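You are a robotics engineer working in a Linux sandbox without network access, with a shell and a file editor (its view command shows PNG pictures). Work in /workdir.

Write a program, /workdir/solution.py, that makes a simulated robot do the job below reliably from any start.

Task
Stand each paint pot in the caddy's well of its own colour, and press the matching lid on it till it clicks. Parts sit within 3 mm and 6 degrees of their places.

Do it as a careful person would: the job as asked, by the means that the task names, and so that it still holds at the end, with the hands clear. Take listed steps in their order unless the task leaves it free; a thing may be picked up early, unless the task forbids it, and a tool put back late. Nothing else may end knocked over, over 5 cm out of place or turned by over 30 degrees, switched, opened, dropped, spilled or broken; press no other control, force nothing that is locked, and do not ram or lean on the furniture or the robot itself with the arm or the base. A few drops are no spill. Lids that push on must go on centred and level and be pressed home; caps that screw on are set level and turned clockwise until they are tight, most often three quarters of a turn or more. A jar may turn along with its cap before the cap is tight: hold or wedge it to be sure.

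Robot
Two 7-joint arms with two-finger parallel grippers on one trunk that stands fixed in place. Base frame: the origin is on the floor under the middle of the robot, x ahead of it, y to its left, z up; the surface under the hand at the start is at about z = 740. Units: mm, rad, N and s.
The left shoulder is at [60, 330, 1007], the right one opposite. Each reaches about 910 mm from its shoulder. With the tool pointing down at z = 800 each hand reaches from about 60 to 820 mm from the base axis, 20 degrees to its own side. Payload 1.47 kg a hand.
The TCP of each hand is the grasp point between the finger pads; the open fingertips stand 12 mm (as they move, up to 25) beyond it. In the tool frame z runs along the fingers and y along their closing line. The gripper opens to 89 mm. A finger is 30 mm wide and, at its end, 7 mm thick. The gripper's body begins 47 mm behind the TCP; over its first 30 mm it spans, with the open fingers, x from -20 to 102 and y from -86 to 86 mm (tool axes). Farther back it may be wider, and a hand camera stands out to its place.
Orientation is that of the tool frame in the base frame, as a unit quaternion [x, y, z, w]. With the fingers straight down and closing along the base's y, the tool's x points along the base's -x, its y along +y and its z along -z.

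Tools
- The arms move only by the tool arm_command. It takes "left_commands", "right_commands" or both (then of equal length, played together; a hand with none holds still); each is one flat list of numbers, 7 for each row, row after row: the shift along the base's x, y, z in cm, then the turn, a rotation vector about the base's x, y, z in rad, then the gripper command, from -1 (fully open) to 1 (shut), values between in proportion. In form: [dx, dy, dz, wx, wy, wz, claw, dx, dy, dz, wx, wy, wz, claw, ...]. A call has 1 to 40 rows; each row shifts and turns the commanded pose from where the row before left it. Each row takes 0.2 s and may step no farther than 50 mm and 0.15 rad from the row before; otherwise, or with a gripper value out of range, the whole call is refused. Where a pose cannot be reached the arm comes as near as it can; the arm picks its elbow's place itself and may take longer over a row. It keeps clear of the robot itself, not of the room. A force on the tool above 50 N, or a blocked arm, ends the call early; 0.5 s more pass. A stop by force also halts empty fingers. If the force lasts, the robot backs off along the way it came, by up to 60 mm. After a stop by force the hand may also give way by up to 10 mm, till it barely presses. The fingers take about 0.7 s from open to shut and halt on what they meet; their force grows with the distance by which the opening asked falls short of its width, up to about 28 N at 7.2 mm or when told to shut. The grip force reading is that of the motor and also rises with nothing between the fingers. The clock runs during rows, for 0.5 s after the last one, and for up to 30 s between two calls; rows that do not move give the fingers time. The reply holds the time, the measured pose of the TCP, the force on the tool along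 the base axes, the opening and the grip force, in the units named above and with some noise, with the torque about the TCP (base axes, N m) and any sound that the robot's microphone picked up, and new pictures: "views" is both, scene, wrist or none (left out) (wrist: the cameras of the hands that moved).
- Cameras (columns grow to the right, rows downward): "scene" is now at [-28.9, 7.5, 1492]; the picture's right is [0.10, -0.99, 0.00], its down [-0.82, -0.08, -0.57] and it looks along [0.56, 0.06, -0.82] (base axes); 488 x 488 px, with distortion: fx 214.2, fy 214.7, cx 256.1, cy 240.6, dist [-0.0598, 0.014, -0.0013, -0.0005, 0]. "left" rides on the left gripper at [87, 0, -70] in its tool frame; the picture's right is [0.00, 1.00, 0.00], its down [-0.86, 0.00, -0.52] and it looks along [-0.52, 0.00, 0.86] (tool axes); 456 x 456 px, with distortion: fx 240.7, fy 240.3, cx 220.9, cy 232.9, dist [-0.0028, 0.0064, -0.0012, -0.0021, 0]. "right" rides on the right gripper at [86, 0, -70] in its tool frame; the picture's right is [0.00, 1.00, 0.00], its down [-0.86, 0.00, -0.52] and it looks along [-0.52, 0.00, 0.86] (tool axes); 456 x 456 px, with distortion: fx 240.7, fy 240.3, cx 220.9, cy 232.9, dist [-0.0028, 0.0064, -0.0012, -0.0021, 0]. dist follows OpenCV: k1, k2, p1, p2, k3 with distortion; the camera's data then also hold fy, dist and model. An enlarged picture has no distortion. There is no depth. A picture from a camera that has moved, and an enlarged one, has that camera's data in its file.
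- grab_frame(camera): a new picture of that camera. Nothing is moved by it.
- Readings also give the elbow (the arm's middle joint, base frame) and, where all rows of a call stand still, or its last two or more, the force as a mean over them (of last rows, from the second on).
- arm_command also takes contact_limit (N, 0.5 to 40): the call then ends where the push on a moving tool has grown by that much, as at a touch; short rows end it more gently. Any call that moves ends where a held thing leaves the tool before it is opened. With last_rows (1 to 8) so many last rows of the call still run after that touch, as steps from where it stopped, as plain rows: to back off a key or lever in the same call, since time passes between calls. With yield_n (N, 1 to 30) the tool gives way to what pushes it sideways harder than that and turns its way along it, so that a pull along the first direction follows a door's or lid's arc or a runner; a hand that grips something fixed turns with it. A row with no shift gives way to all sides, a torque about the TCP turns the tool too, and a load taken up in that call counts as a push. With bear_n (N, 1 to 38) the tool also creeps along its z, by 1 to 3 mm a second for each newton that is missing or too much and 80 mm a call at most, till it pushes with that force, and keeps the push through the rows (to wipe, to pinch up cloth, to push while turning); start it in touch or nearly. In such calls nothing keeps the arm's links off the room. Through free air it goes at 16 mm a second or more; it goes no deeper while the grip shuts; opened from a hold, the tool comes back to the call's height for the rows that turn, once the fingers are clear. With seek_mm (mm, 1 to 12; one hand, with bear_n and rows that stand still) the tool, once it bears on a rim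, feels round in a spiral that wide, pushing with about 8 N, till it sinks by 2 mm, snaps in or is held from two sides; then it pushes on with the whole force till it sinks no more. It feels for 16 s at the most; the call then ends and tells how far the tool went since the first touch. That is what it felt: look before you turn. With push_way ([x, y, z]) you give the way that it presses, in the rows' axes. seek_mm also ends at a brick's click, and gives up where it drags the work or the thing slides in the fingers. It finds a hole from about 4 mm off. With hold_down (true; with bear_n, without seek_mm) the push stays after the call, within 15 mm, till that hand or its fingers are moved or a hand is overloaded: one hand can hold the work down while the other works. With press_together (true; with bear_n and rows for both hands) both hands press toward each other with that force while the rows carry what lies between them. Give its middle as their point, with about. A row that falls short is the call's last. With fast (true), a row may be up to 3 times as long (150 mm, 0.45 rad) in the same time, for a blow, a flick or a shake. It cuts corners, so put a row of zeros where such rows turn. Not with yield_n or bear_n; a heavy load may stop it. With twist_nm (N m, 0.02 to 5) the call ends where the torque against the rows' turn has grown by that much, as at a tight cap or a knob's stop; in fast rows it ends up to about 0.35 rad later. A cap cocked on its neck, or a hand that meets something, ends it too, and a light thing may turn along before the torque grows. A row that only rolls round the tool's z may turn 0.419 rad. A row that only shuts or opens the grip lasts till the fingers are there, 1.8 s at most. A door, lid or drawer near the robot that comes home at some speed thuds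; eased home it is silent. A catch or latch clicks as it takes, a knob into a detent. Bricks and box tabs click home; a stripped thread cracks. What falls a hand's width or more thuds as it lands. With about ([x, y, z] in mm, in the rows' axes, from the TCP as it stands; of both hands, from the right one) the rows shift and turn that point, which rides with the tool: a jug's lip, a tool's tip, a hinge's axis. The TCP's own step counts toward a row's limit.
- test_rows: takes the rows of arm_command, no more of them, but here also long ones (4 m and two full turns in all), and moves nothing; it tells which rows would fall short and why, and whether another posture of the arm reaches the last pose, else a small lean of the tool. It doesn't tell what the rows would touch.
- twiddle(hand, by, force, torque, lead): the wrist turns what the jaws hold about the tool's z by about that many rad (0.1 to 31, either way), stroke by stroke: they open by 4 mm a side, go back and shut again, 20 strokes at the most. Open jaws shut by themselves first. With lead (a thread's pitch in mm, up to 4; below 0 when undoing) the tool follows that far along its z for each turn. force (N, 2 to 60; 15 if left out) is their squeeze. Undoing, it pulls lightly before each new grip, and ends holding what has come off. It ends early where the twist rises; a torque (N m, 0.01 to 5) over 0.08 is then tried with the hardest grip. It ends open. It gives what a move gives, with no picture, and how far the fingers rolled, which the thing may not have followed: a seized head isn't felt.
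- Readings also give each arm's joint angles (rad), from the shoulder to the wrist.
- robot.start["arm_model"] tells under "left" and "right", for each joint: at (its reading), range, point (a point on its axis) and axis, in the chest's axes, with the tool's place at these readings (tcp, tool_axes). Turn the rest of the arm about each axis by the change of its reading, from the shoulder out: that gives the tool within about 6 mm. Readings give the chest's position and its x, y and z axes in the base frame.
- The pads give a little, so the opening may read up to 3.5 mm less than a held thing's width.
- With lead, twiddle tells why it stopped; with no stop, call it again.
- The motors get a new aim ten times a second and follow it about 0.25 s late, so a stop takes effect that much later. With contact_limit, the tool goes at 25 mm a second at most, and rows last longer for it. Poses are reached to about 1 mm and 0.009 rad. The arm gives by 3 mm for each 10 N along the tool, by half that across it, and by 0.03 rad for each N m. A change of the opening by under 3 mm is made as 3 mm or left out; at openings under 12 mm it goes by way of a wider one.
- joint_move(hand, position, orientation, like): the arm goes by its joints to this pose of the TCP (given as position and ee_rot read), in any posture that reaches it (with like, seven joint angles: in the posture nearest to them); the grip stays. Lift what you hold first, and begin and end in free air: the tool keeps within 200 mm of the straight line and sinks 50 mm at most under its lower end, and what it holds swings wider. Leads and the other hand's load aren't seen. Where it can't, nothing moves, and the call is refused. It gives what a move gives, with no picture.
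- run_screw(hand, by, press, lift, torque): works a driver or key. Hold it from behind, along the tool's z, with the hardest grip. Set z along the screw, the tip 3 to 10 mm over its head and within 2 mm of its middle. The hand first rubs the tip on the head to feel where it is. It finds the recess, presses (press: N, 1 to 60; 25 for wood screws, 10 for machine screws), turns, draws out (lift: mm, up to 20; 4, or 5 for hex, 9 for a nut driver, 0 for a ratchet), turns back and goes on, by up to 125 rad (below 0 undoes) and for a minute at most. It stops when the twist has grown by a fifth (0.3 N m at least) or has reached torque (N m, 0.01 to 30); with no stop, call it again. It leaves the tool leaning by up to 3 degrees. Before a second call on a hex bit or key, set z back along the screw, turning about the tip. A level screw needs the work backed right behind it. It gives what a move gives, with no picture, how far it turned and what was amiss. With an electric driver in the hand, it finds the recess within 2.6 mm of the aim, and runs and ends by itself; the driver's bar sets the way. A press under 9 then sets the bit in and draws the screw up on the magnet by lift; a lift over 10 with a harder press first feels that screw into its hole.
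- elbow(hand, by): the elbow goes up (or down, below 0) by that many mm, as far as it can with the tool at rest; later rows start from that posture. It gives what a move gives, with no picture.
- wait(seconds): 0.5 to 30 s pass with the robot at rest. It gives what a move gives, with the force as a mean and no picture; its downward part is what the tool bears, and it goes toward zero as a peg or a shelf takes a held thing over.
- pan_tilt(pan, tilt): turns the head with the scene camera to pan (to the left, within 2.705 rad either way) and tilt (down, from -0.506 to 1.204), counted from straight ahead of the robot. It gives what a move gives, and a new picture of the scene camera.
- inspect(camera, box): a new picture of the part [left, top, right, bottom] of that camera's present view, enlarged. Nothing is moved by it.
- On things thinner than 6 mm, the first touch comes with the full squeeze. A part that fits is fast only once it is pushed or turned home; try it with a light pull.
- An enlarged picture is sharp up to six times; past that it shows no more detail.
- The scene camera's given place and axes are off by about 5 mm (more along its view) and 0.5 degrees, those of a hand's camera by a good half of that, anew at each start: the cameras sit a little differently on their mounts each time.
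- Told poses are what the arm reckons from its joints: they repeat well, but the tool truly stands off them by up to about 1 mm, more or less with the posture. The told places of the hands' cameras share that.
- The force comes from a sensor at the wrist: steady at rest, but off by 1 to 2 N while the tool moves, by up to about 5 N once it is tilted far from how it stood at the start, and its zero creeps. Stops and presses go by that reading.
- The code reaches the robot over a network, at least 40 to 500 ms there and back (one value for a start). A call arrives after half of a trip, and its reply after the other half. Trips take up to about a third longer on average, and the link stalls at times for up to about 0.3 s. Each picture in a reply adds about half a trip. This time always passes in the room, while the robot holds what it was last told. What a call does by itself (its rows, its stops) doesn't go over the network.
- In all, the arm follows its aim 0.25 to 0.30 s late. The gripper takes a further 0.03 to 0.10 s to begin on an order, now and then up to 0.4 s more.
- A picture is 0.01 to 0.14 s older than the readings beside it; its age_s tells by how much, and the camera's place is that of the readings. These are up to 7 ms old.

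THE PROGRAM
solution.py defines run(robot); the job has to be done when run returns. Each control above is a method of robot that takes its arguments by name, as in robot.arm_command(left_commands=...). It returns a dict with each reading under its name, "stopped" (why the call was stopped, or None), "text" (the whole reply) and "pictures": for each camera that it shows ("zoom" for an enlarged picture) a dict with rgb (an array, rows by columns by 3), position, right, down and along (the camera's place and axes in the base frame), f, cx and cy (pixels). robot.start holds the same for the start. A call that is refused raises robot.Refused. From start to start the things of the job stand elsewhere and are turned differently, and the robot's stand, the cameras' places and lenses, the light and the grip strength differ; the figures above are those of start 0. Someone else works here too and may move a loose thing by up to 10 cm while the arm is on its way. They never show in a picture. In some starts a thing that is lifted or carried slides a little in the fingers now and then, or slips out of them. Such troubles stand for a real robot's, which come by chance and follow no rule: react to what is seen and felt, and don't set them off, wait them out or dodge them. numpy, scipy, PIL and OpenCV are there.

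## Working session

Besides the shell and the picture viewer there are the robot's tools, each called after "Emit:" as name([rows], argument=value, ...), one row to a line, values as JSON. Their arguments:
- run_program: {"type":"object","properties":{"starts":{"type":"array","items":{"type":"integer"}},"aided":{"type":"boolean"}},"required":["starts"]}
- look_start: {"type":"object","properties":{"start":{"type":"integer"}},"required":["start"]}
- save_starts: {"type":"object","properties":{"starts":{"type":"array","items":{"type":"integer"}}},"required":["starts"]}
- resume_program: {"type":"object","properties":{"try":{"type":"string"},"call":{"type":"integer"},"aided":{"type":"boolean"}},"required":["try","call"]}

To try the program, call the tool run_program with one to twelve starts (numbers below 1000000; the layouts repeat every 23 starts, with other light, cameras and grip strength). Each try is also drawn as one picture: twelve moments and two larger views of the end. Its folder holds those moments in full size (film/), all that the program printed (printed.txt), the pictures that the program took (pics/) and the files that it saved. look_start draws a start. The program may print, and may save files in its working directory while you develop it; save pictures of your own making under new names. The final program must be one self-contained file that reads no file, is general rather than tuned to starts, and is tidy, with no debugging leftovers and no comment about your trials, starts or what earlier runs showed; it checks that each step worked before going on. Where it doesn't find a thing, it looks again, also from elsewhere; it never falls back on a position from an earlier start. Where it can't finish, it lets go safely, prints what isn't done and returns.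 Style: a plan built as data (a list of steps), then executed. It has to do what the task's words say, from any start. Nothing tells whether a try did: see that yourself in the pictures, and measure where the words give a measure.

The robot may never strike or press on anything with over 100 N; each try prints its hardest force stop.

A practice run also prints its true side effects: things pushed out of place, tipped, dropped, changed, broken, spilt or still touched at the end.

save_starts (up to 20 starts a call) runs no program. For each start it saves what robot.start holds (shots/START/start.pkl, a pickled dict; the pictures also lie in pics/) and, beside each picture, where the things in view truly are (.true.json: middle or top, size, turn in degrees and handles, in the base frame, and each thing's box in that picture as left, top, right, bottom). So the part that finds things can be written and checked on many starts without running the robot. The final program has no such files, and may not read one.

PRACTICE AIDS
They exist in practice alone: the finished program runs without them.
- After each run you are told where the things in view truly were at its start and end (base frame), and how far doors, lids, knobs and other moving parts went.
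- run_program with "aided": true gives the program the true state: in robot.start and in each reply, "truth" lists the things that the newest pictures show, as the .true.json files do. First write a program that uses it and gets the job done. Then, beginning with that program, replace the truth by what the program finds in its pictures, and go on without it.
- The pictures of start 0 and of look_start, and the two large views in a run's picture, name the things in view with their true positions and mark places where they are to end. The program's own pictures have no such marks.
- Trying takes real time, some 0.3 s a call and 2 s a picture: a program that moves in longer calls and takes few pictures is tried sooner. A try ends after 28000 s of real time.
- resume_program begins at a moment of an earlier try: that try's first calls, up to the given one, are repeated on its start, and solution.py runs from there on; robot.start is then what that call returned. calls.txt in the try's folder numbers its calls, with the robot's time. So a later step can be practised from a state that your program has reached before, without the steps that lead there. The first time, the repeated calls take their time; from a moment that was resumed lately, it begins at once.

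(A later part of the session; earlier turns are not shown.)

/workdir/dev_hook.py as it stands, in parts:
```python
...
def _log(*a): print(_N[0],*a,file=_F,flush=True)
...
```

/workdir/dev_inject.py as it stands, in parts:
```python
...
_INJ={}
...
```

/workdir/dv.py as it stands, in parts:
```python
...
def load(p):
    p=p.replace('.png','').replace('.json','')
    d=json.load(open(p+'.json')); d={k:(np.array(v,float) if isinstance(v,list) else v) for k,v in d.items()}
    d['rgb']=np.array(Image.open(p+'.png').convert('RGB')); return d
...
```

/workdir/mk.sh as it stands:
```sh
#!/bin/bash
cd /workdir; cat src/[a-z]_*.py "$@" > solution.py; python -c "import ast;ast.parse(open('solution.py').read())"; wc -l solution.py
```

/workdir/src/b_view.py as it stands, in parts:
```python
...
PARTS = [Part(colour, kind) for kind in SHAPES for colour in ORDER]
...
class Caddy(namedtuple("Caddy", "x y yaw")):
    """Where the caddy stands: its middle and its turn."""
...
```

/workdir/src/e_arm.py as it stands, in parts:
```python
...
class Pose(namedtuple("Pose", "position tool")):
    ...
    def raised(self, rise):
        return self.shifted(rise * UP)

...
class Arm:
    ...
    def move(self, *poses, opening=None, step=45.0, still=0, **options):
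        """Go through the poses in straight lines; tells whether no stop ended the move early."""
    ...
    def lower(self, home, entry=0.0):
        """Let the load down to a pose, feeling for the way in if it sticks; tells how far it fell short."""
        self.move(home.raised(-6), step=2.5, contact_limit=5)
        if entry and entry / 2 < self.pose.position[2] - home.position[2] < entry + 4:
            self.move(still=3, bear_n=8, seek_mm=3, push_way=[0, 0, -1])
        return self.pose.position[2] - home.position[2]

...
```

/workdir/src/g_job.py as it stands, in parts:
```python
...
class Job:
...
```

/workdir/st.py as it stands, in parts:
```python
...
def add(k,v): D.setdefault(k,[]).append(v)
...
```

```bash
cd /workdir && cat src/g_job.py; cat dev_hook.py dev_inject.py; cat ev.sh
```

```text
# ----------------------------------------------------------------------------- the job

class Job:
    def __init__(self, robot):
        self.robot = robot
        self.arms = {side: Arm(robot, side) for side in ("left", "right")}
        self.room = Room()
        self.head_pictures = []
        self.head_shift = np.zeros(3)   # from where the head sees things to where the hands do
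        self.doubtful = set()           # parts that may have tumbled since they were seen closely
        self.mishap_at = np.zeros(3)    # where the working hand was at the last setback
        self.tried = Counter()          # how often each grip has been chosen
        self.closed = set()             # colours whose lids have clicked

    # ---- getting about

    def route(self, arm, goal):
        """Poses on a way above the things on the table that keeps off the tall ones."""
        start, points = arm.pose, arm.points()
        first, last = arm.angles(start), arm.angles(goal)

        def on_way(share, detour):
            position = start.position + share * (goal.position - start.position)
            return Pose(position + detour * (1 - abs(2 * share - 1)), lean(*first + share * (last - first)))

        def risk(detour):
            swept = np.vstack([on_way(share, detour).place(points) for share in np.arange(0.1, 1, 0.1)])
            return max(6 - self.room.gaps(swept).min(), 0) + np.linalg.norm(detour) / 100

        detours = [np.array([-back, 0, up]) for back in (0, 50, 120) for up in (0, 10, 60)]
        return on_way(0.5, min(detours, key=risk)), goal

    def withdraw(self, arm):
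        """Put an arm out of the way, in a known posture."""
        arm.rise()
        if self.room.caddy and arm.can_go(*(way := self.route(arm, arm.rest))):
            arm.go(*way)
        else:
            arm.rise(CARRY_FLOOR + 55)
        arm.settle()

    def rest(self, keep=None):
        """Withdraw both arms, or all but one."""
        for arm in self.arms.values():
            if arm is not keep and not arm.resting:
                self.withdraw(arm)

    def travel(self, arm, goal, **options):
        """Go to a pose above the things on the table, if need be by way of the resting posture."""
        self.rest(keep=arm)
        arm.rise()
        if not arm.can_go(*self.route(arm, goal)):
            self.withdraw(arm)
        arm.go(*self.route(arm, goal), step=25 if arm.load else 45, **options)

    def best_azimuth(self, arm, hold, middle, width, ignore, tilt=None):
        """From which side the hand best holds a part there: (cost, azimuth)."""
        choices = [(np.inf, 0.0)]
        for swing in np.arange(-5, 6) * 15 * DEG:
            azimuth = arm.facing(middle) + swing
            pose = hold.pose(middle, azimuth, tilt)
            if arm.reaches(pose) and arm.reaches(pose.raised(70)):
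                tightness = self.room.tightness(pose.place(hand_points(width)), ignore)
                choices.append((tightness + 2 * abs(swing), azimuth))
        return min(choices)

    def nearer_arm(self, point):
        return self.arms["left" if point[1] > 0 else "right"]

    # ---- looking

    def photograph(self):
        """Take enlarged pictures of the whole table with the head's camera."""
        self.rest()
        whole = View(self.robot.pan_tilt(pan=0, tilt=0.85)["pictures"]["scene"], (0, 0))
        self.head_pictures = []
        for xs in ((260, 640), (580, 970)):
            for ys in ((-600, -170), (-230, 230), (170, 600)):
                corners = whole.project(np.array([(x, y, TABLE) for x in xs for y in ys]))
                box = whole.box_round((corners.min(0) + corners.max(0)) / 2, np.ptp(corners, axis=0).max() / 2)
                self.head_pictures.append(self.robot.inspect(camera="scene", box=box)["pictures"]["zoom"])

    def head_views(self):
        tint = np.median([table_tint(picture) for picture in self.head_pictures], axis=0)
        return [View({**picture, "position": picture["position"] + self.head_shift}, tint)
                for picture in self.head_pictures]

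    def take_stock(self):
        """Find the caddy, the loose parts and the other things in the head's pictures."""
        views = self.head_views()
        self.room.find_caddy(views, (300, -400), (900, 400))
        self.room.find_parts(views)
        self.room.map_clutter(views)

    def note_backdrop(self):
        """Remember where other things show the paints' colours, so as not to take them for parts."""
        self.room.map_backdrop(self.head_views())

    def views_round(self, arm, point, aside):
        """Yield the hand's views of a point: from above, and from this far aside on both flanks."""
        facing = arm.facing(point)
        for swing, tilt, beyond, height in ((0, 30, 0, 200), (-70, 0, aside, 170), (70, 0, aside, 170)):
            tool = lean(facing + swing * DEG, tilt * DEG)
            pose = Pose(np.r_[point[:2], CADDY_TOP + height] + tool @ (beyond - 87, 0, 70), tool)
            nearby = [pose.shifted(shift * heading(facing)) for shift in sorted(range(-240, 130, 15), key=abs)]
            for pose in nearby:
                if arm.reaches(pose) and self.room.gaps(pose.place(hand_points(89))).min() > 10:
                    self.travel(arm, pose, opening=89)
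                    yield arm.look()
                    break

    def true_camera(self, side):
        """Find how the hand's camera sits on its mount, from three views of the caddy."""
        arm, middle = self.arms[side], self.room.caddy.place((0, 0))
        views = list(self.views_round(arm, middle, 60))
        if len(views) < 2:
            raise Setback(f"the {side} hand can't get views of the caddy")
        caddy = spot_caddy(views[:1], middle[:2] - 130, middle[:2] + 130)
        caddy, mount, agree = fit_caddy(views, caddy, true_mount=True)
        if agree < 500 or abs(mount[:3]).max() > 16:
            raise Setback(f"the {side} camera's views of the caddy don't agree")
        arm.mount = mount
        offset = caddy.place((0, 0)) - middle
        if np.linalg.norm(offset) < 30:
            self.head_shift += offset
        self.room.caddy = caddy

    def examine(self, part, spot):
        """See from three sides how the part lies near a spot; tells whether it is there."""
        arm, views, zooms = self.nearer_arm(spot), [], []
        for view in self.views_round(arm, spot, 100):
            views.append(view)
            middle = thickest_paint(views, part.colour, spot)
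            zooms.append(arm.enlarge(view, middle))
        if len(views) < 2 or (seen := fit_stray(zooms, part, middle)).score < CLOSE_UP[part.kind]:
            return False
        self.doubtful.discard(part)
        if self.room.caddy.distance(seen.middle) < 0:
            self.room.follow_caddy(views)
        if self.room.is_home(part, seen):
            self.room.seated.add(part)
        else:
            self.room.loose[part] = seen
        return True

    def overhead_views(self):
        """Pictures of the table from straight above, for what the head can't see."""
        views = []
        for y in (-300, 0, 300):
            arm = self.nearer_arm((0, y))
            self.travel(arm, Pose(np.array([520.0, y, TABLE + 260]), lean(0, 30 * DEG)), opening=89)
            views.append(arm.look())
        return views

    def search(self, part):
        """Examine the likely places till the part is found, however it lies."""
        room, examined = self.room, []

        def spots():
            if part in room.loose:
                yield room.loose.pop(part).middle
            yield from room.likely_spots(self.head_views(), part, self.mishap_at)[:3]
            yield from room.likely_spots(self.overhead_views(), part, self.mishap_at)[:4]

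        for spot in spots():
            if all(np.linalg.norm((spot - other)[:2]) > 30 for other in examined):
                examined.append(spot)
                if self.examine(part, spot):
                    room.map_clutter(self.head_views())
                    return
        raise Setback(f"{part} isn't to be seen")

    # ---- putting right what has tumbled

    def choose_turn(self, part, seen):
        """(Arm, grasp) for a part that lies anyhow, such that it can be set down more upright."""
        floor = hull_of(part, seen.middle, seen.axis, 0)[:, 2].min()
        frame = lean(np.arctan2(seen.axis[1], seen.axis[0]), -np.arccos(seen.axis[2])) @ lean(0, 0)
        choices = []
        for degrees in range(-180, 180, 3):
            tools = [frame @ lean(roll * DEG, degrees * DEG) for roll in range(0, 360, 15)]
            tools = [tool for tool in tools if tool[2, 2] < -0.45 and abs(tool[2, 1]) < 0.55]
            for offset, depth in product((-11, -5, 0, 5, 11), (1, 4, 9)):
                hold = Hold(np.array([offset, 0, reach_of_fingers(part.width) - depth]), upward(degrees * DEG))
                if not tools or hold.overlap(part) < 5:
                    continue
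                cost = hold.landing(part)[0] + 20 / hold.overlap(part) + abs(offset) / 20
                for tool, arm in product(tools, self.arms.values()):
                    grasp = Pose(seen.middle - tool @ hold.middle, tool)
                    if (grasp.place(hand_corners(part.width + 14))[:, 2].min() > floor + 2
                            and arm.reaches(grasp) and arm.reaches(grasp.raised(70))):
                        swing = abs(arm.angles(grasp)[0] - arm.facing(grasp.position))
                        grip = part, arm, degrees // 15
                        awkward = swing ** 2 + 3 * abs(tool[2, 1]) + tool[2, 2] + 3 * self.tried[grip]
                        choices.append((cost + awkward, grip, grasp))
        best = np.inf, None, None
        for cost, grip, grasp in sorted(choices, key=lambda choice: choice[0]):
            if cost < best[0]:
                cost += self.room.tightness(grasp.place(hand_points(part.width + 14)), part)
                best = min(best, (cost, grip, grasp), key=lambda choice: choice[0])
        if best[0] == np.inf:
            raise Setback(f"{part} can't be gripped as it lies")
        self.tried[best[1]] += 1
        return best[1][1], best[2]

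    def set_down(self, arm):
        """Put the load on a free spot of the table, as upright as may be; tells where."""
        part, hold = arm.load
        _, tilt, height = hold.landing(part)
        for spot in self.room.free_spots(arm.pose.position):
            middle = spot + height * UP
            cost, azimuth = self.best_azimuth(arm, hold, middle, part.width + 8, part, tilt)
            if cost < 3:
                break
        else:
            raise Setback(f"there is no room for {part}")
        self.travel(arm, hold.pose(middle, azimuth, tilt).raised(CARRY_FLOOR - TABLE))
        arm.lower(hold.pose(middle, azimuth, tilt))
        arm.release()
        return middle

    def right(self, part):
        """Take a part from where it has fallen, and set it on the table; it may need a second turn."""
        seen = self.room.loose[part]
        arm, grasp = self.choose_turn(part, seen)
        lowest = grasp.place(hand_corners(part.width))[:, 2].min()
        self.travel(arm, grasp.raised(max(CARRY_FLOOR, seen.middle[2] + 35) - lowest), opening=part.width + 14)
        arm.grip(part, seen, grasp)
        del self.room.loose[part]
        arm.check_hold(arm.look())
        if not self.examine(part, self.set_down(arm)):
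            raise Setback(f"{part} isn't where it was put down")

    def make_ready(self, part):
        """See to it that the part stands upright on the table, unless it is in its place."""
        if part in self.doubtful or part not in self.room.loose:
            self.search(part)
        for _ in range(4):
            if part in self.room.seated:
                return
            seen, height = self.room.loose[part], TABLE + part.shape.height / 2
            if seen.axis[2] > np.cos(10 * DEG) and abs(seen.middle[2] - height) < 4:
                self.room.loose[part] = Sighting(np.r_[seen.middle[:2], height], UP, seen.score)
                return
            self.right(part)
        raise Setback(f"{part} won't stand upright")

    # ---- handling

    def choose_grip(self, part, start, end):
        """The arm and the hold that suit both places best."""
        choices = []
        for arm, degrees in product(self.arms.values(), range(0, 50, 5)):
            hold = Hold.planned(part, degrees * DEG)
            cost = (self.best_azimuth(arm, hold, start, part.width + 16, part)[0]
                    + self.best_azimuth(arm, hold, end, part.width + 8, part)[0]
                    + 8 * hold.tilt + 0.7 * arm.resting + self.tried[part, arm, degrees])
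            choices.append((cost, arm, hold, degrees))
        cost, arm, hold, degrees = min(choices, key=lambda choice: choice[0])
        if cost == np.inf:
            raise Setback(f"{part} is out of reach")
        self.tried[part, arm, degrees] += 1
        return arm, hold

    def pick(self, arm, part, hold):
        """Look at the part from high and from close till it is steady, then grip and lift it."""
        opening, seen = part.width + 16, self.room.loose[part]
        for look in range(6):
            if look % 2 == 0:
                azimuth = self.best_azimuth(arm, hold, seen.middle, opening, part)[1]
                rise = CARRY_FLOOR + 10 - TABLE - GRIP_RISE[part.kind]
                self.travel(arm, hold.pose(seen.middle, azimuth).raised(rise), opening=opening)
            else:
                rise = part.shape.height + 8 - GRIP_RISE[part.kind]
                arm.descend(hold.pose(seen.middle, azimuth).raised(rise))
            before, seen = seen, fit_part([arm.look()], part, standing_near(seen.middle), [8, 8])
            if seen.score < CLOSE_UP[part.kind]:
                raise Setback(f"{part} isn't where it was")
            self.room.loose[part] = seen
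            if look % 2 and np.linalg.norm(seen.middle - before.middle) < 2.5:
                arm.grip(part, seen, hold.pose(seen.middle, azimuth))
                del self.room.loose[part]
                return
        raise Setback(f"{part} doesn't stand still")

    def deliver(self, arm):
        """Bring the load over its place, measure it and the caddy there, and set it in."""
        room, part = self.room, arm.load[0]
        for _ in range(4):
            seat, hold = room.seat(part), arm.load[1]
            cost, azimuth = self.best_azimuth(arm, hold, seat, part.width + 8, part)
            if cost == np.inf or hold.overlap(part) < 3:
                break
            rise = CARRY_FLOOR + part.shape.height / 2 - seat[2]
            self.travel(arm, hold.pose(seat - 35 * heading(azimuth), azimuth).raised(rise))
            view = arm.look()
            hold = arm.check_hold(view)
            room.follow_caddy([view.without([arm.pose.place(hull_of(part, *hold))])])
            if np.linalg.norm(room.seat(part) - seat) > 6:
                continue
            home = hold.pose(room.seat(part), azimuth)
            arm.go(home.raised(rise), step=20)
            if -5 < arm.lower(home, ENTRY[part.kind]) < ENTRY[part.kind] / 2:
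                arm.release()
                return
        raise Setback(f"{part} doesn't go into its place")

    def place(self, part):
        """Put a part in its place, and see that it sits there."""
        room = self.room
        self.make_ready(part)
        if part in room.seated:
            return
        self.doubtful.add(part)
        arm, hold = self.choose_grip(part, room.loose[part].middle, room.seat(part))
        self.pick(arm, part, hold)
        self.deliver(arm)
        seen = fit_part([arm.look()], part, gripped_near(room.seat(part), UP, arm.pose.tool),
                        [2, 2, 2, 0.04], 0.2, pull=0.02)
        if seen.score < 0.45 or not room.is_home(part, seen):
            raise Setback(f"{part} doesn't sit right")
        room.seated.add(part)

    def stand_pot(self, colour):
        self.place(Part(colour, "pot"))

    def put_lid_on(self, colour):
        """Lay the lid on its pot, and press its middle with the shut fingertips till it clicks."""
        lid = Part(colour, "lid")
        if Part(colour, "pot") not in self.room.seated:
            return
        self.place(lid)
        top = self.room.seat(lid) + lid.shape.height / 2 * UP
        choices = []
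        for arm, tilt in product(self.arms.values(), np.arange(0, 50, 5) * DEG):
            tip = Hold(np.array([-15.0 * (tilt > 0), 0, reach_of_fingers(0)]), upward(tilt))
            cost, azimuth = self.best_azimuth(arm, tip, top, 0, lid)
            choices.append((cost + 8 * tilt + 10 * arm.resting, arm, tip.pose(top, azimuth)))
        _, arm, touch = min(choices, key=lambda choice: choice[0])
        self.travel(arm, touch.raised(14), opening=0, still=2)
        arm.move(touch.raised(-4), step=2, contact_limit=4)
        if abs(arm.pose.position[2] - touch.position[2]) > 3.5 or not arm.press():
            self.room.seated.remove(lid)
            raise Setback(f"{lid} didn't click")
        self.closed.add(colour)

    def recover(self):
        """Free the hands, and see anew where everything is."""
        for arm in self.arms.values():
            if not arm.resting:
                self.mishap_at = arm.pose.position
            if arm.load:
                self.withdraw(arm)
                self.set_down(arm)
        self.photograph()
        self.take_stock()

    def leave(self):
        """Put down on the spot whatever is still held, and take the hands away."""
        for arm in self.arms.values():
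            if arm.load:
                arm.lower(arm.pose.raised(TABLE - arm.pose.position[2]))
                arm.release()
        self.rest()


PLAN = ([("photograph",), ("take_stock",), ("true_camera", "left"), ("true_camera", "right"),
         ("take_stock",), ("note_backdrop",)]
        + [("stand_pot", colour) for colour in ORDER]
        + [("put_lid_on", colour) for colour in ORDER]
        + [("leave",)])
ATTEMPTS = 5


def run(robot):
    job, upset = Job(robot), False
    for step, *arguments in PLAN:
        for attempt in range(ATTEMPTS):
            try:
                if upset and (step != "leave" or attempt == 0):
                    job.recover()
                upset = False
                getattr(job, step)(*arguments)
                break
            except (Setback, robot.Refused) as setback:
                print(f"Setback: {setback}.")
                upset = True
    undone = [f"{part} isn't in its place" for part in PARTS if part not in job.room.seated]
    undone += [f"the {colour} lid isn't pressed on" for colour in ORDER if colour not in job.closed]
    print(f"Not done: {'; '.join(undone)}." if undone else "All pots stand in their wells, lids clicked on.")


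# ---- development hooks
import pickle as _pk, time as _tm, traceback as _tb
np.set_printoptions(precision=1,suppress=True,linewidth=220)
_F=open('dev.txt','w'); _T={}; _N=[0]; _PF=open('log.pkl','wb'); _T0=_tm.time()
def _log(*a): print(_N[0],*a,file=_F,flush=True)
class _Proxy:
    def __init__(s,r): s._r=r; s.start=r.start; s.Refused=r.Refused
    def __getattr__(s,n):
        def f(**k):
            r=getattr(s._r,n)(**k); _N[0]+=1
            for t in r.get('truth') or []: _T[t['name']]=t
            for cam,p in r['pictures'].items(): _pk.dump((_N[0],cam,p,dict(_T),{q:r.get(q) for q in r if q.endswith(('position','ee_rot','width'))}),_PF)
            if n in('arm_command','joint_move'):
                h=k.get('hand') or ('left' if 'left_commands' in k else 'right')
                ex=[l[:110] for l in r['text'].split('\n') if not l.startswith(('left_','right_','chest','head','clock','left joints','right joints'))]
                _log(' ',h[0],n[0],len(k.get(h+'_commands',[]))//7,[q for q in k if q in('contact_limit','bear_n')] or '',r[h+'_position'],'F',r[h+'_contact_force'],'w',r[h+'_width'],'t',r['clock'],ex or '',r[h+'_joint angles'] if n[0]=='j' else '')
            return r
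        return f
def _truth(part):
    t=_T.get(part.colour+(' paint pot' if part.kind=='pot' else ' pot lid')); return t and (np.array(t['centre']),t['tilt'])
_fp=fit_part
def fit_part(views,part,*a,**k):
    s=_fp(views,part,*a,**k); t=_truth(part)
    if views[0].eye[2]<1300: _log('FIT',part,len(a[1]),s.middle,'lean %.1f'%np.degrees(np.arccos(min(s.axis[2],1))),'score %.2f'%s.score,*(('err',s.middle-t[0],t[1]) if t else ()))
    return s
_fc=fit_caddy
def fit_caddy(*a,**k):
    r=_fc(*a,**k); _log('CADDY',np.array(r[0])*[1,1,57.3],r[2],r[1]); return r
def _wrap(name,cls=Job):
    f=getattr(cls,name)
    def g(s,*a,**k):
        if name not in('lower','choose_grip','press'): _log('==',name,*[x for x in a if isinstance(x,(str,Part,np.ndarray))])
        r=f(s,*a,**k)
        if name=='lower': _log('SHORT %.1f'%r)
        if name=='choose_grip': _log('GRIP',r[0].side,round(r[1].tilt/DEG))
        if name=='choose_turn': _log('TURN',r[0].side,r[0].angles(r[1])/DEG,r[1].local(a[1].middle))
        if name=='take_stock': _log('STOCK',{p.colour[:3]+p.kind[0]:round(float(v.score),2) for p,v in s.room.loose.items()},s.head_shift)
        return r
    setattr(cls,name,g)
for _n in('stand_pot','put_lid_on','true_camera','take_stock','recover','choose_grip','examine','choose_turn','set_down','search'): _wrap(_n)
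_wrap('lower',Arm)
_fs=fit_stray
def fit_stray(views,part,m):
    global fit_part
    keep,fit_part=fit_part,_fp
    s=_fs(views,part,m); fit_part=keep; t=_truth(part)
    _log('STRAY',part,m,s.middle,'slant %.1f'%np.degrees(np.arccos(min(s.axis[2],1))),'score %.2f'%s.score,*(('err',s.middle-t[0],t[1]) if t else ()))
    return s
_init=Setback.__init__
def _si(s,m): _log('SETBACK',m); _init(s,m)
Setback.__init__=_si
_run=run
def run(robot):
    try: _run(_Proxy(robot))
    except Exception: _log(_tb.format_exc()); raise
    finally: _PF.close(); import resource; _log('END real %.0f cpu %.0f mem %.0f'%(_tm.time()-_T0,_tm.process_time(),resource.getrusage(0).ru_maxrss/1e3))
# ---- injected drops
_INJ={}
_pick=Job.pick; _cg=Job.choose_grip
def _plan(s):
    if not hasattr(s,'_rng'):
        s._rng=np.random.default_rng(int(s.robot.start['left_position'][0]*10+s.robot.start['right_position'][2]*7))
        pots=s._rng.choice(6,2,replace=False); lids=s._rng.choice(6,2,replace=False)
        _INJ[PARTS[pots[0]]]='drop'; _INJ[PARTS[pots[1]]]=s._rng.choice(['lie','lie','flip'])
        _INJ[PARTS[6+lids[0]]]='drop'; _INJ[PARTS[6+lids[1]]]=s._rng.choice(['flip','drop'])
def choose_grip(s,part,a,b):
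    _plan(s); arm,hold=_cg(s,part,a,b)
    if _INJ.get(part)=='flip': hold=Hold.planned(part,50*DEG)
    return arm,hold
def pick(s,arm,part,hold):
    _pick(s,arm,part,hold); mode=_INJ.pop(part,None); rng=s._rng
    if not mode: return
    _log('INJECT',mode,part); hold=arm.load[1]
    if mode=='drop':
        for _ in range(50):
            m=s.room.caddy.place((rng.uniform(-150,150),rng.uniform(-85,85)))+(CARRY_FLOOR-CADDY_TOP+part.shape.height/2)*UP
            c,az=s.best_azimuth(arm,hold,m,50,part)
            if c<9 and s.room.caddy.distance(m)<10: break
        s.travel(arm,hold.pose(m,az))
    else:
        tilt=(62 if mode=='lie' else -70)*DEG
        H=-((hand_corners(60)-hold.middle)@upward(tilt)).min()+6
        for spot in s.room.free_spots(arm.pose.position):
            m=spot+max(H,30)*UP; c,az=s.best_azimuth(arm,hold,m,50,part,tilt)
            if c<3: break
        az+=rng.uniform(-.5,.5)
        s.travel(arm,hold.pose(m,az,tilt).raised(70)); arm.descend(hold.pose(m,az,tilt))
    arm.load=None; arm.move(opening=part.width+14)
    raise Setback('injected drop of %s'%(part,))
Job.pick=pick; Job.choose_grip=choose_grip
#!/bin/bash
# events of runs
for r in "$@"; do echo "## $r"; grep -E "SETBACK|INJECT|STRAY|TURN|END|Error|Traceback|== examine" /workdir/runs/$r/dev.txt | sed -e 's/the //g' -e 's/  */ /g' | cut -c1-150; done
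```

```bash
cd /workdir && python - <<'E'
import re
p='src/e_arm.py'; s=open(p).read()
s=s.replace("self.move(home.raised(-6), step=2.5, contact_limit=5)","self.move(home.raised(-6 if entry else -1), step=2.5, contact_limit=5)")
open(p,'w').write(s)
p='dev_inject.py'; s=open(p).read()
if '_MOVE' not in s:
    s=s.replace("        _INJ[PARTS[6+lids[0]]]='drop';","        _MOVE.add(PARTS[s._rng.integers(12)])\n        _INJ[PARTS[6+lids[0]]]='drop';")
    s=s.replace("_INJ={}\n","_INJ={}; _MOVE=set()\n")
    s+='''
_del=Job.deliver
def deliver(s,arm):
    part=arm.load[0]
    if part in _MOVE:
        _MOVE.clear(); a=s._rng.uniform(0,6.28); d=s._rng.uniform(40,100); c=s.room.caddy
        s.room.caddy=Caddy(c.x+d*np.cos(a),c.y+d*np.sin(a),c.yaw+s._rng.uniform(-.3,.3)); _log('INJECT caddy',d)
    _del(s,arm)
Job.deliver=deliver
'''
open(p,'w').write(s)
E
./mk.sh dev_hook.py dev_inject.py; ls runs | tail -12; cat st.py | head -30; free -m
```

```text
1343 solution.py
011_start5
012_start5
013_start5
014_start10
014_start11
015_start12
015_start13
015_start14
015_start15
015_start16
015_start17
016_start14
import sys,re,glob,numpy as np
np.set_printoptions(precision=2,suppress=True,linewidth=200)
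D={}
def add(k,v): D.setdefault(k,[]).append(v)
for f in sorted(sum([glob.glob(f'/workdir/runs/{a}*/dev.txt') for a in sys.argv[1:]],[])):
    L=open(f).read().split('\n'); ctx=None; after=False; run=f.split('/')[-2]; seek=False
    for i,l in enumerate(L):
        if '== set_down' in l: ctx='down'
        if '== stand_pot' in l: ctx='pot'; after=False
        if '== put_lid' in l: ctx='lid'; after=False
        if ' GRIP ' in l: ctx='pot' if ctx in('pot',) or (ctx=='down' and last=='pot') else 'lid'; after=False
        if ctx in('pot','lid'): last=ctx
        if "['bear_n']" in l: print('seek',run,l[:150])
        if 'SHORT' in l:
            s=float(l.split()[-1]); add('short '+ctx,s); after=ctx!='down'
            if ctx!='down' and not -2<s<2: print(run,l)
        m=re.match(r'\d+ FIT the (\w+) (\w+) (\d) \[.*?\] lean (\S+) score (\S+)(?: err \[(.*?)\] (\d+))?',l)
        if m:
            k=('post ' if after else 'hand ' if m[3]=='4' else 'pick ')+m[2]; add(k+' score',float(m[5])); 
            if m[3]=='4' and float(m[4])<30: add(k+' lean',float(m[4]))
            if m[6] and float(m[5])>(.8 if m[3]=='2' else 0): add(k+' err',np.linalg.norm(np.array(m[6].split(),float)))
            after=False
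        m=re.match(r'\d+ CADDY \[.*?\] (\d+) \[\]',l)
        if m: add('agree',int(m[1]))
        m=re.match(r'\d+ CADDY \[.*?\] (\d+) \[ *-?\d',l)
        if m: add('calib',int(m[1]))
        if 'snap' in l: add('snap',float(re.search(r'F \[\S+, \S+, (\S+)\]',l)[1]))
for k,v in sorted(D.items()): v=np.sort(v); print(f'{k:16}',len(v),v[:4],np.median(v).round(2),v[-4:])
               total        used        free      shared  buff/cache   available
Mem:            3984         322        3728          13         116        3662
Swap:              0           0           0
```

Emit:
run_program(starts=[18,19,20,21,22,23,24,25], aided=true)

```text
start 18: the program ran to its end; ended at 1241 s after 690 calls; force stops 0; side effects: none; picture: runs/017_start18/film.png
truly, at the start (base frame, mm): paint caddy middle [486.0, -94.0, 753.0], turned -173.0 degrees; red paint pot middle [564.0, 192.0, 759.0], turned 54.0 degrees; orange paint pot middle [471.0, 121.0, 759.0], turned -122.0 degrees; yellow paint pot middle [738.0, 75.0, 759.0], turned 173.0 degrees; green paint pot middle [721.0, 210.0, 759.0], turned -114.0 degrees; blue paint pot middle [553.0, 65.0, 759.0], turned -50.0 degrees; purple paint pot middle [446.0, 38.0, 759.0], turned 93.0 degrees; red pot lid middle [768.0, -32.0, 746.0], turned 104.0 degrees; orange pot lid middle [718.0, -210.0, 746.0], turned -67.0 degrees; yellow pot lid middle [580.0, -401.0, 746.0], turned -128.0 degrees; green pot lid middle [433.0, -283.0, 746.0], turned 43.0 degrees; blue pot lid middle [515.0, -273.0, 746.0], turned -159.0 degrees; purple pot lid middle [680.0, -48.0, 746.0], turned -99.0 degrees; painted ladybird middle [537.0, 370.0, 750.0], turned -90.0 degrees; red rose head middle [630.0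, 371.0, 752.0], turned -90.0 degrees; pink daisy head middle [538.0, 455.0, 751.0], turned -90.0 degrees
truly, at the end (base frame, mm): paint caddy middle [486.0, -94.0, 753.0], turned -173.0 degrees; red paint pot middle [592.0, -36.0, 771.0], turned 35.0 degrees; orange paint pot middle [577.0, -100.0, 771.0], turned -11.0 degrees; yellow paint pot middle [525.0, -133.0, 771.0], turned 147.0 degrees; green paint pot middle [459.0, -141.0, 771.0], turned -35.0 degrees; blue paint pot middle [399.0, -123.0, 771.0], turned -35.0 degrees; purple paint pot middle [369.0, -64.0, 771.0], turned 78.0 degrees; red pot lid middle [592.0, -36.0, 788.0], turned 100.0 degrees; orange pot lid middle [577.0, -100.0, 788.0], turned -98.0 degrees; yellow pot lid middle [525.0, -133.0, 788.0], turned -96.0 degrees; green pot lid middle [459.0, -141.0, 788.0], turned 62.0 degrees; blue pot lid middle [399.0, -123.0, 788.0], turned -134.0 degrees; purple pot lid middle [369.0, -64.0, 788.0], turned -87.0 degrees; pink daisy head middle [538.0, 455.0, 751.0], turned -90.0 degrees; leaf pair middle [533.0, 550.0, 746.0], turned 9.0 degrees; painted ladybird middle [537.0, 370.0, 750.0], turned -90.0 degrees
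Setback: injected drop of the orange pot.
Setback: injected drop of the blue pot.
Setback: the green pot slipped out of the fingers.
Setback: the green pot slipped out of the fingers.
Setback: the green pot isn't where it was.
Setback: the green pot slipped out of the fingers.
Setback: the right arm fell short of its aim.
Setback: injected drop of the red lid.
All pots stand in their wells, lids clicked on.

start 19: the program ran to its end; ended at 1665 s after 917 calls; force stops 0; side effects: wb head2 tipped; pc pot green on the floor; wb head2 was pushed out of place; picture: runs/017_start19/film.png
truly, at the start (base frame, mm): paint caddy middle [681.0, -30.0, 753.0], turned -89.0 degrees; red paint pot middle [448.0, 269.0, 759.0], turned 15.0 degrees; orange paint pot middle [404.0, -10.0, 759.0], turned 146.0 degrees; yellow paint pot middle [690.0, 189.0, 759.0], turned -107.0 degrees; green paint pot middle [783.0, 205.0, 759.0], turned 68.0 degrees; blue paint pot middle [425.0, 57.0, 759.0], turned 39.0 degrees; purple paint pot middle [588.0, 338.0, 759.0], turned -61.0 degrees; red pot lid middle [612.0, -231.0, 746.0], turned -58.0 degrees; orange pot lid middle [489.0, -191.0, 746.0], turned 112.0 degrees; yellow pot lid middle [528.0, -79.0, 746.0], turned -37.0 degrees; green pot lid middle [737.0, -303.0, 746.0], turned 62.0 degrees; blue pot lid middle [635.0, -380.0, 746.0], turned -147.0 degrees; purple pot lid middle [881.0, -378.0, 746.0], turned -135.0 degrees; painted ladybird middle [537.0, 420.0, 750.0], turned -90.0 degrees; red rose head middle [630.0, 421.0, 752.0], turned -90.0 degrees
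truly, at the end (base frame, mm): paint caddy middle [681.0, -29.0, 753.0], turned -89.0 degrees; red paint pot middle [634.0, 82.0, 771.0], turned 1.0 degrees; orange paint pot middle [696.0, 62.0, 771.0], turned 166.0 degrees; yellow paint pot middle [724.0, 5.0, 771.0], turned -68.0 degrees; blue paint pot middle [701.0, -119.0, 771.0], turned 10.0 degrees; purple paint pot middle [639.0, -142.0, 771.0], turned -88.0 degrees; red pot lid middle [634.0, 82.0, 788.0], turned -52.0 degrees; orange pot lid middle [696.0, 62.0, 788.0], turned 170.0 degrees; yellow pot lid middle [724.0, 5.0, 788.0], turned -15.0 degrees; green pot lid middle [737.0, -303.0, 746.0], turned 62.0 degrees; blue pot lid middle [701.0, -119.0, 788.0], turned -95.0 degrees; purple pot lid middle [881.0, -378.0, 746.0], turned -135.0 degrees; pink daisy head middle [538.0, 505.0, 751.0], turned -90.0 degrees; painted ladybird middle [537.0, 420.0, 750.0], turned -90.0 degrees; leaf pair middle [533.0, 600.0, 746.0], turned 9.0 degrees; leaf pair middle [533.0, 665.0, 746.0], turned -4.0 degrees
Setback: the yellow pot isn't where it was.
Setback: injected drop of the purple pot.
Setback: injected drop of the green pot.
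Setback: something is in the way of the right hand.
Setback: something is in the way of the right hand.
Setback: something is in the way of the right hand.
Setback: something is in the way of the left hand.
Setback: injected drop of the orange lid.
Setback: injected drop of the red lid.
Setback: something is in the way of the right hand.
Setback: the purple lid isn't to be seen.
Setback: the purple lid isn't to be seen.
Setback: the purple lid isn't to be seen.
Setback: the purple lid isn't to be seen.
Not done: the green pot isn't in its place; the purple lid isn't in its place; the green lid isn't in its place; the purple lid isn't pressed on; the green lid isn't pressed on.

start 20: the program ran to its end; ended at 1025 s after 534 calls; force stops 0; side effects: none; picture: runs/017_start20/film.png
truly, at the start (base frame, mm): paint caddy middle [634.0, -40.0, 753.0], turned -90.0 degrees; red paint pot middle [655.0, 178.0, 759.0], turned 73.0 degrees; orange paint pot middle [411.0, 261.0, 759.0], turned 174.0 degrees; yellow paint pot middle [685.0, 336.0, 759.0], turned -155.0 degrees; green paint pot middle [513.0, 219.0, 759.0], turned 8.0 degrees; blue paint pot middle [460.0, 69.0, 759.0], turned 54.0 degrees; purple paint pot middle [393.0, 26.0, 759.0], turned 40.0 degrees; red pot lid middle [762.0, -10.0, 746.0], turned 142.0 degrees; orange pot lid middle [586.0, -333.0, 746.0], turned -117.0 degrees; yellow pot lid middle [560.0, -243.0, 746.0], turned -129.0 degrees; green pot lid middle [736.0, -279.0, 746.0], turned -156.0 degrees; blue pot lid middle [459.0, -50.0, 746.0], turned -100.0 degrees; purple pot lid middle [815.0, -314.0, 746.0], turned -112.0 degrees; painted ladybird middle [537.0, 420.0, 750.0], turned -90.0 degrees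; red rose head middle [630.0, 421.0, 752.0], turned -90.0 degrees
truly, at the end (base frame, mm): paint caddy middle [634.0, -40.0, 753.0], turned -90.0 degrees; red paint pot middle [590.0, 73.0, 771.0], turned 61.0 degrees; green paint pot middle [678.0, -73.0, 771.0], turned -20.0 degrees; blue paint pot middle [653.0, -130.0, 771.0], turned 28.0 degrees; purple paint pot middle [590.0, -152.0, 771.0], turned 135.0 degrees; red pot lid middle [590.0, 73.0, 788.0], turned 142.0 degrees; orange pot lid middle [653.0, 50.0, 788.0], turned -47.0 degrees; yellow pot lid middle [679.0, -6.0, 788.0], turned -111.0 degrees; green pot lid middle [678.0, -73.0, 788.0], turned -124.0 degrees; blue pot lid middle [653.0, -130.0, 788.0], turned -116.0 degrees; purple pot lid middle [590.0, -152.0, 788.0], turned 27.0 degrees; pink daisy head middle [538.0, 505.0, 751.0], turned -90.0 degrees; painted ladybird middle [537.0, 420.0, 750.0], turned -90.0 degrees; leaf pair middle [533.0, 600.0, 746.0], turned 9.0 degrees; yellow daisy head middle [628.0, 505.0, 751.0], turned -90.0 degrees; red rose head middle [630.0, 421.0, 752.0], turned -90.0 degrees
Setback: injected drop of the red pot.
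Setback: injected drop of the purple pot.
Setback: injected drop of the orange lid.
Setback: injected drop of the purple lid.
All pots stand in their wells, lids clicked on.

start 21: the program ran to its end; ended at 1271 s after 696 calls; force stops 0; side effects: none; picture: runs/017_start21/film.png
truly, at the start (base frame, mm): paint caddy middle [626.0, 124.0, 753.0], turned -10.0 degrees; red paint pot middle [757.0, 323.0, 759.0], turned 124.0 degrees; orange paint pot middle [500.0, 349.0, 759.0], turned -68.0 degrees; yellow paint pot middle [599.0, 271.0, 759.0], turned -125.0 degrees; green paint pot middle [859.0, 303.0, 759.0], turned -158.0 degrees; blue paint pot middle [833.0, 146.0, 759.0], turned 155.0 degrees; purple paint pot middle [677.0, 319.0, 759.0], turned 54.0 degrees; red pot lid middle [761.0, -183.0, 746.0], turned 69.0 degrees; orange pot lid middle [652.0, -129.0, 746.0], turned 83.0 degrees; yellow pot lid middle [689.0, -290.0, 746.0], turned 48.0 degrees; green pot lid middle [725.0, -77.0, 746.0], turned 110.0 degrees; blue pot lid middle [865.0, -170.0, 746.0], turned 16.0 degrees; purple pot lid middle [576.0, -287.0, 746.0], turned 29.0 degrees
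truly, at the end (base frame, mm): paint caddy middle [626.0, 124.0, 753.0], turned -11.0 degrees; orange paint pot middle [541.0, 158.0, 771.0], turned -86.0 degrees; yellow paint pot middle [602.0, 174.0, 771.0], turned -137.0 degrees; green paint pot middle [667.0, 161.0, 771.0], turned -172.0 degrees; purple paint pot middle [728.0, 61.0, 771.0], turned 33.0 degrees; red pot lid middle [508.0, 102.0, 788.0], turned 101.0 degrees; orange pot lid middle [541.0, 158.0, 788.0], turned -13.0 degrees; yellow pot lid middle [602.0, 174.0, 788.0], turned 149.0 degrees; green pot lid middle [667.0, 161.0, 788.0], turned 126.0 degrees; blue pot lid middle [718.0, 125.0, 788.0], turned 53.0 degrees; purple pot lid middle [728.0, 61.0, 788.0], turned 56.0 degrees; painted ladybird middle [637.0, 520.0, 750.0], turned -90.0 degrees; pink daisy head middle [638.0, 605.0, 751.0], turned -90.0 degrees; leaf pair middle [633.0, 700.0, 746.0], turned 9.0 degrees; red rose head middle [730.0, 521.0, 752.0], turned -90.0 degrees
Setback: injected drop of the orange pot.
Setback: injected drop of the red pot.
Setback: injected drop of the yellow lid.
Setback: injected drop of the orange lid.
Setback: the left arm was stopped: stopped in row 2 (left hand): the held thing left the tool; the commanded pose is now the measured one.
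All pots stand in their wells, lids clicked on.

start 22: the program ran to its end; ended at 1600 s after 794 calls; force stops 0; side effects: none; picture: runs/017_start22/film.png
truly, at the start (base frame, mm): paint caddy middle [658.0, -20.0, 753.0], turned -90.0 degrees; red paint pot middle [507.0, 264.0, 759.0], turned 160.0 degrees; orange paint pot middle [778.0, -15.0, 759.0], turned -10.0 degrees; yellow paint pot middle [656.0, 305.0, 759.0], turned 134.0 degrees; green paint pot middle [587.0, 213.0, 759.0], turned -158.0 degrees; blue paint pot middle [654.0, 178.0, 759.0], turned 49.0 degrees; purple paint pot middle [516.0, 75.0, 759.0], turned 133.0 degrees; red pot lid middle [598.0, -270.0, 746.0], turned -175.0 degrees; orange pot lid middle [767.0, -217.0, 746.0], turned 77.0 degrees; yellow pot lid middle [693.0, -256.0, 746.0], turned -139.0 degrees; green pot lid middle [463.0, -101.0, 746.0], turned 15.0 degrees; blue pot lid middle [466.0, -186.0, 746.0], turned -89.0 degrees; purple pot lid middle [335.0, -210.0, 746.0], turned 138.0 degrees; painted ladybird middle [537.0, 420.0, 750.0], turned -90.0 degrees; red rose head middle [630.0, 421.0, 752.0], turned -90.0 degrees; pink daisy head middle [538.0, 505.0, 751.0], turned -90.0 degrees
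truly, at the end (base frame, mm): paint caddy middle [658.0, -20.0, 753.0], turned -90.0 degrees; orange paint pot middle [676.0, 70.0, 771.0], turned -66.0 degrees; yellow paint pot middle [666.0, -8.0, 785.0], turned 151.0 degrees; green paint pot middle [702.0, -52.0, 771.0], turned -176.0 degrees; blue paint pot middle [677.0, -109.0, 771.0], turned 28.0 degrees; purple paint pot middle [615.0, -132.0, 771.0], turned 112.0 degrees; red pot lid middle [614.0, 92.0, 788.0], turned -159.0 degrees; orange pot lid middle [676.0, 70.0, 788.0], turned 102.0 degrees; yellow pot lid middle [693.0, -256.0, 746.0], turned -139.0 degrees; green pot lid middle [702.0, -52.0, 788.0], turned 120.0 degrees; blue pot lid middle [677.0, -109.0, 788.0], turned -61.0 degrees; purple pot lid middle [615.0, -132.0, 788.0], turned 161.0 degrees; pink daisy head middle [538.0, 505.0, 751.0], turned -90.0 degrees; painted ladybird middle [537.0, 420.0, 750.0], turned -90.0 degrees; leaf pair middle [533.0, 600.0, 746.0], turned 9.0 degrees; yellow daisy head middle [628.0, 505.0, 751.0], turned -90.0 degrees
Setback: injected drop of the yellow pot.
Setback: the yellow pot isn't to be seen.
Setback: the yellow pot isn't to be seen.
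Setback: the yellow pot isn't to be seen.
Setback: the yellow pot isn't to be seen.
Setback: injected drop of the orange pot.
Setback: the blue pot doesn't go into its place.
Setback: the blue lid isn't where it was.
Setback: injected drop of the blue lid.
Setback: injected drop of the green lid.
Not done: the yellow pot isn't in its place; the yellow lid isn't in its place; the yellow lid isn't pressed on.

start 23: the program ran to its end; ended at 992 s after 587 calls; force stops 0; side effects: none; picture: runs/017_start23/film.png
truly, at the start (base frame, mm): paint caddy middle [429.0, 52.0, 753.0], turned 171.0 degrees; red paint pot middle [760.0, 291.0, 759.0], turned -22.0 degrees; orange paint pot middle [673.0, 84.0, 759.0], turned 155.0 degrees; yellow paint pot middle [694.0, 385.0, 759.0], turned 83.0 degrees; green paint pot middle [594.0, 399.0, 759.0], turned 44.0 degrees; blue paint pot middle [644.0, 238.0, 759.0], turned -79.0 degrees; purple paint pot middle [713.0, 154.0, 759.0], turned 156.0 degrees; red pot lid middle [742.0, -130.0, 746.0], turned -177.0 degrees; orange pot lid middle [637.0, -157.0, 746.0], turned 21.0 degrees; yellow pot lid middle [646.0, -70.0, 746.0], turned -95.0 degrees; green pot lid middle [560.0, -241.0, 746.0], turned 166.0 degrees; blue pot lid middle [718.0, -230.0, 746.0], turned 52.0 degrees; purple pot lid middle [444.0, -132.0, 746.0], turned -47.0 degrees; painted ladybird middle [537.0, 520.0, 750.0], turned -90.0 degrees; red rose head middle [630.0, 521.0, 752.0], turned -90.0 degrees; pink daisy head middle [538.0, 605.0, 751.0], turned -90.0 degrees
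truly, at the end (base frame, mm): paint caddy middle [429.0, 52.0, 753.0], turned 171.0 degrees; yellow paint pot middle [455.0, 4.0, 771.0], turned 38.0 degrees; green paint pot middle [390.0, 13.0, 771.0], turned -24.0 degrees; blue paint pot middle [337.0, 47.0, 771.0], turned -117.0 degrees; purple paint pot middle [325.0, 112.0, 771.0], turned 130.0 degrees; red pot lid middle [546.0, 78.0, 788.0], turned -153.0 degrees; orange pot lid middle [515.0, 20.0, 788.0], turned 43.0 degrees; yellow pot lid middle [455.0, 4.0, 788.0], turned -103.0 degrees; green pot lid middle [390.0, 13.0, 788.0], turned 173.0 degrees; blue pot lid middle [337.0, 47.0, 788.0], turned 97.0 degrees; purple pot lid middle [325.0, 112.0, 788.0], turned 76.0 degrees; painted ladybird middle [537.0, 520.0, 750.0], turned -90.0 degrees; pink daisy head middle [538.0, 605.0, 751.0], turned -90.0 degrees; red rose head middle [630.0, 521.0, 752.0], turned -90.0 degrees; yellow daisy head middle [628.0, 605.0, 751.0], turned -90.0 degrees; purple bud head middle [717.0, 522.0, 752.0], turned -90.0 degrees
Setback: injected drop of the orange pot.
Setback: injected drop of the green pot.
Setback: injected drop of the yellow lid.
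Setback: injected drop of the purple lid.
All pots stand in their wells, lids clicked on.

start 24: the program ran to its end; ended at 1371 s after 832 calls; force stops 0; side effects: none; picture: runs/017_start24/film.png
truly, at the start (base frame, mm): paint caddy middle [627.0, -44.0, 753.0], turned -98.0 degrees; red paint pot middle [641.0, 211.0, 759.0], turned 77.0 degrees; orange paint pot middle [773.0, 221.0, 759.0], turned -57.0 degrees; yellow paint pot middle [483.0, 258.0, 759.0], turned -43.0 degrees; green paint pot middle [513.0, 166.0, 759.0], turned -123.0 degrees; blue paint pot middle [781.0, 6.0, 759.0], turned 111.0 degrees; purple paint pot middle [623.0, 318.0, 759.0], turned 3.0 degrees; red pot lid middle [429.0, -314.0, 746.0], turned -21.0 degrees; orange pot lid middle [724.0, -266.0, 746.0], turned 6.0 degrees; yellow pot lid middle [514.0, -271.0, 746.0], turned -133.0 degrees; green pot lid middle [439.0, -130.0, 746.0], turned -14.0 degrees; blue pot lid middle [815.0, -318.0, 746.0], turned -22.0 degrees; purple pot lid middle [450.0, 26.0, 746.0], turned 53.0 degrees; painted ladybird middle [537.0, 420.0, 750.0], turned -90.0 degrees; red rose head middle [630.0, 421.0, 752.0], turned -90.0 degrees; pink daisy head middle [538.0, 505.0, 751.0], turned -90.0 degrees
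truly, at the end (base frame, mm): paint caddy middle [627.0, -44.0, 753.0], turned -98.0 degrees; red paint pot middle [599.0, 73.0, 771.0], turned 63.0 degrees; orange paint pot middle [658.0, 45.0, 776.0], turned -106.0 degrees; yellow paint pot middle [675.0, -18.0, 771.0], turned -63.0 degrees; green paint pot middle [667.0, -82.0, 771.0], turned -149.0 degrees; blue paint pot middle [633.0, -135.0, 771.0], turned 90.0 degrees; purple paint pot middle [569.0, -149.0, 771.0], turned -7.0 degrees; red pot lid middle [574.0, 50.0, 784.0], turned 8.0 degrees; orange pot lid middle [658.0, 49.0, 793.0], turned 60.0 degrees; yellow pot lid middle [675.0, -18.0, 788.0], turned -114.0 degrees; green pot lid middle [667.0, -82.0, 788.0], turned 10.0 degrees; blue pot lid middle [633.0, -135.0, 788.0], turned -7.0 degrees; purple pot lid middle [569.0, -149.0, 788.0], turned 30.0 degrees; pink daisy head middle [538.0, 505.0, 751.0], turned -90.0 degrees; painted ladybird middle [537.0, 420.0, 750.0], turned -90.0 degrees; leaf pair middle [533.0, 600.0, 746.0], turned 9.0 degrees
Setback: injected drop of the orange pot.
Setback: injected drop of the purple pot.
Setback: the purple pot slipped out of the fingers.
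Setback: the blue pot isn't where it was.
Setback: injected drop of the red lid.
Setback: the red lid isn't to be seen.
Setback: the red lid isn't to be seen.
Setback: the red lid isn't to be seen.
Setback: the red lid isn't to be seen.
Setback: injected drop of the green lid.
Not done: the red lid isn't in its place; the red lid isn't pressed on.

start 25: the program ran to its end; ended at 931 s after 552 calls; force stops 0; side effects: none; picture: runs/017_start25/film.png
truly, at the start (base frame, mm): paint caddy middle [698.0, 8.0, 753.0], turned -101.0 degrees; red paint pot middle [560.0, 358.0, 759.0], turned 76.0 degrees; orange paint pot middle [519.0, 61.0, 759.0], turned 68.0 degrees; yellow paint pot middle [602.0, 292.0, 759.0], turned -77.0 degrees; green paint pot middle [573.0, 224.0, 759.0], turned 110.0 degrees; blue paint pot middle [541.0, 141.0, 759.0], turned -137.0 degrees; purple paint pot middle [417.0, 102.0, 759.0], turned -137.0 degrees; red pot lid middle [785.0, -208.0, 746.0], turned -79.0 degrees; orange pot lid middle [446.0, -155.0, 746.0], turned 142.0 degrees; yellow pot lid middle [573.0, -311.0, 746.0], turned -171.0 degrees; green pot lid middle [714.0, -267.0, 746.0], turned -3.0 degrees; blue pot lid middle [524.0, -43.0, 746.0], turned 61.0 degrees; purple pot lid middle [651.0, -371.0, 746.0], turned -98.0 degrees; painted ladybird middle [537.0, 420.0, 750.0], turned -90.0 degrees; red rose head middle [630.0, 421.0, 752.0], turned -90.0 degrees
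truly, at the end (base frame, mm): paint caddy middle [698.0, 8.0, 753.0], turned -101.0 degrees; red paint pot middle [676.0, 127.0, 771.0], turned 56.0 degrees; yellow paint pot middle [747.0, 32.0, 771.0], turned -99.0 degrees; green paint pot middle [735.0, -33.0, 771.0], turned -21.0 degrees; blue paint pot middle [700.0, -84.0, 771.0], turned 159.0 degrees; purple paint pot middle [634.0, -94.0, 771.0], turned -166.0 degrees; red pot lid middle [676.0, 127.0, 788.0], turned -18.0 degrees; orange pot lid middle [733.0, 94.0, 788.0], turned 162.0 degrees; yellow pot lid middle [747.0, 32.0, 788.0], turned -145.0 degrees; green pot lid middle [735.0, -33.0, 788.0], turned 30.0 degrees; blue pot lid middle [700.0, -84.0, 788.0], turned 50.0 degrees; purple pot lid middle [634.0, -94.0, 788.0], turned -41.0 degrees; pink daisy head middle [538.0, 505.0, 751.0], turned -90.0 degrees; painted ladybird middle [537.0, 420.0, 750.0], turned -90.0 degrees; leaf pair middle [533.0, 600.0, 746.0], turned 9.0 degrees; yellow daisy head middle [628.0, 505.0, 751.0], turned -90.0 degrees
Setback: the yellow pot doesn't go into its place.
Setback: injected drop of the blue pot.
Setback: injected drop of the green pot.
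Setback: injected drop of the orange lid.
Setback: injected drop of the red lid.
All pots stand in their wells, lids clicked on.
```

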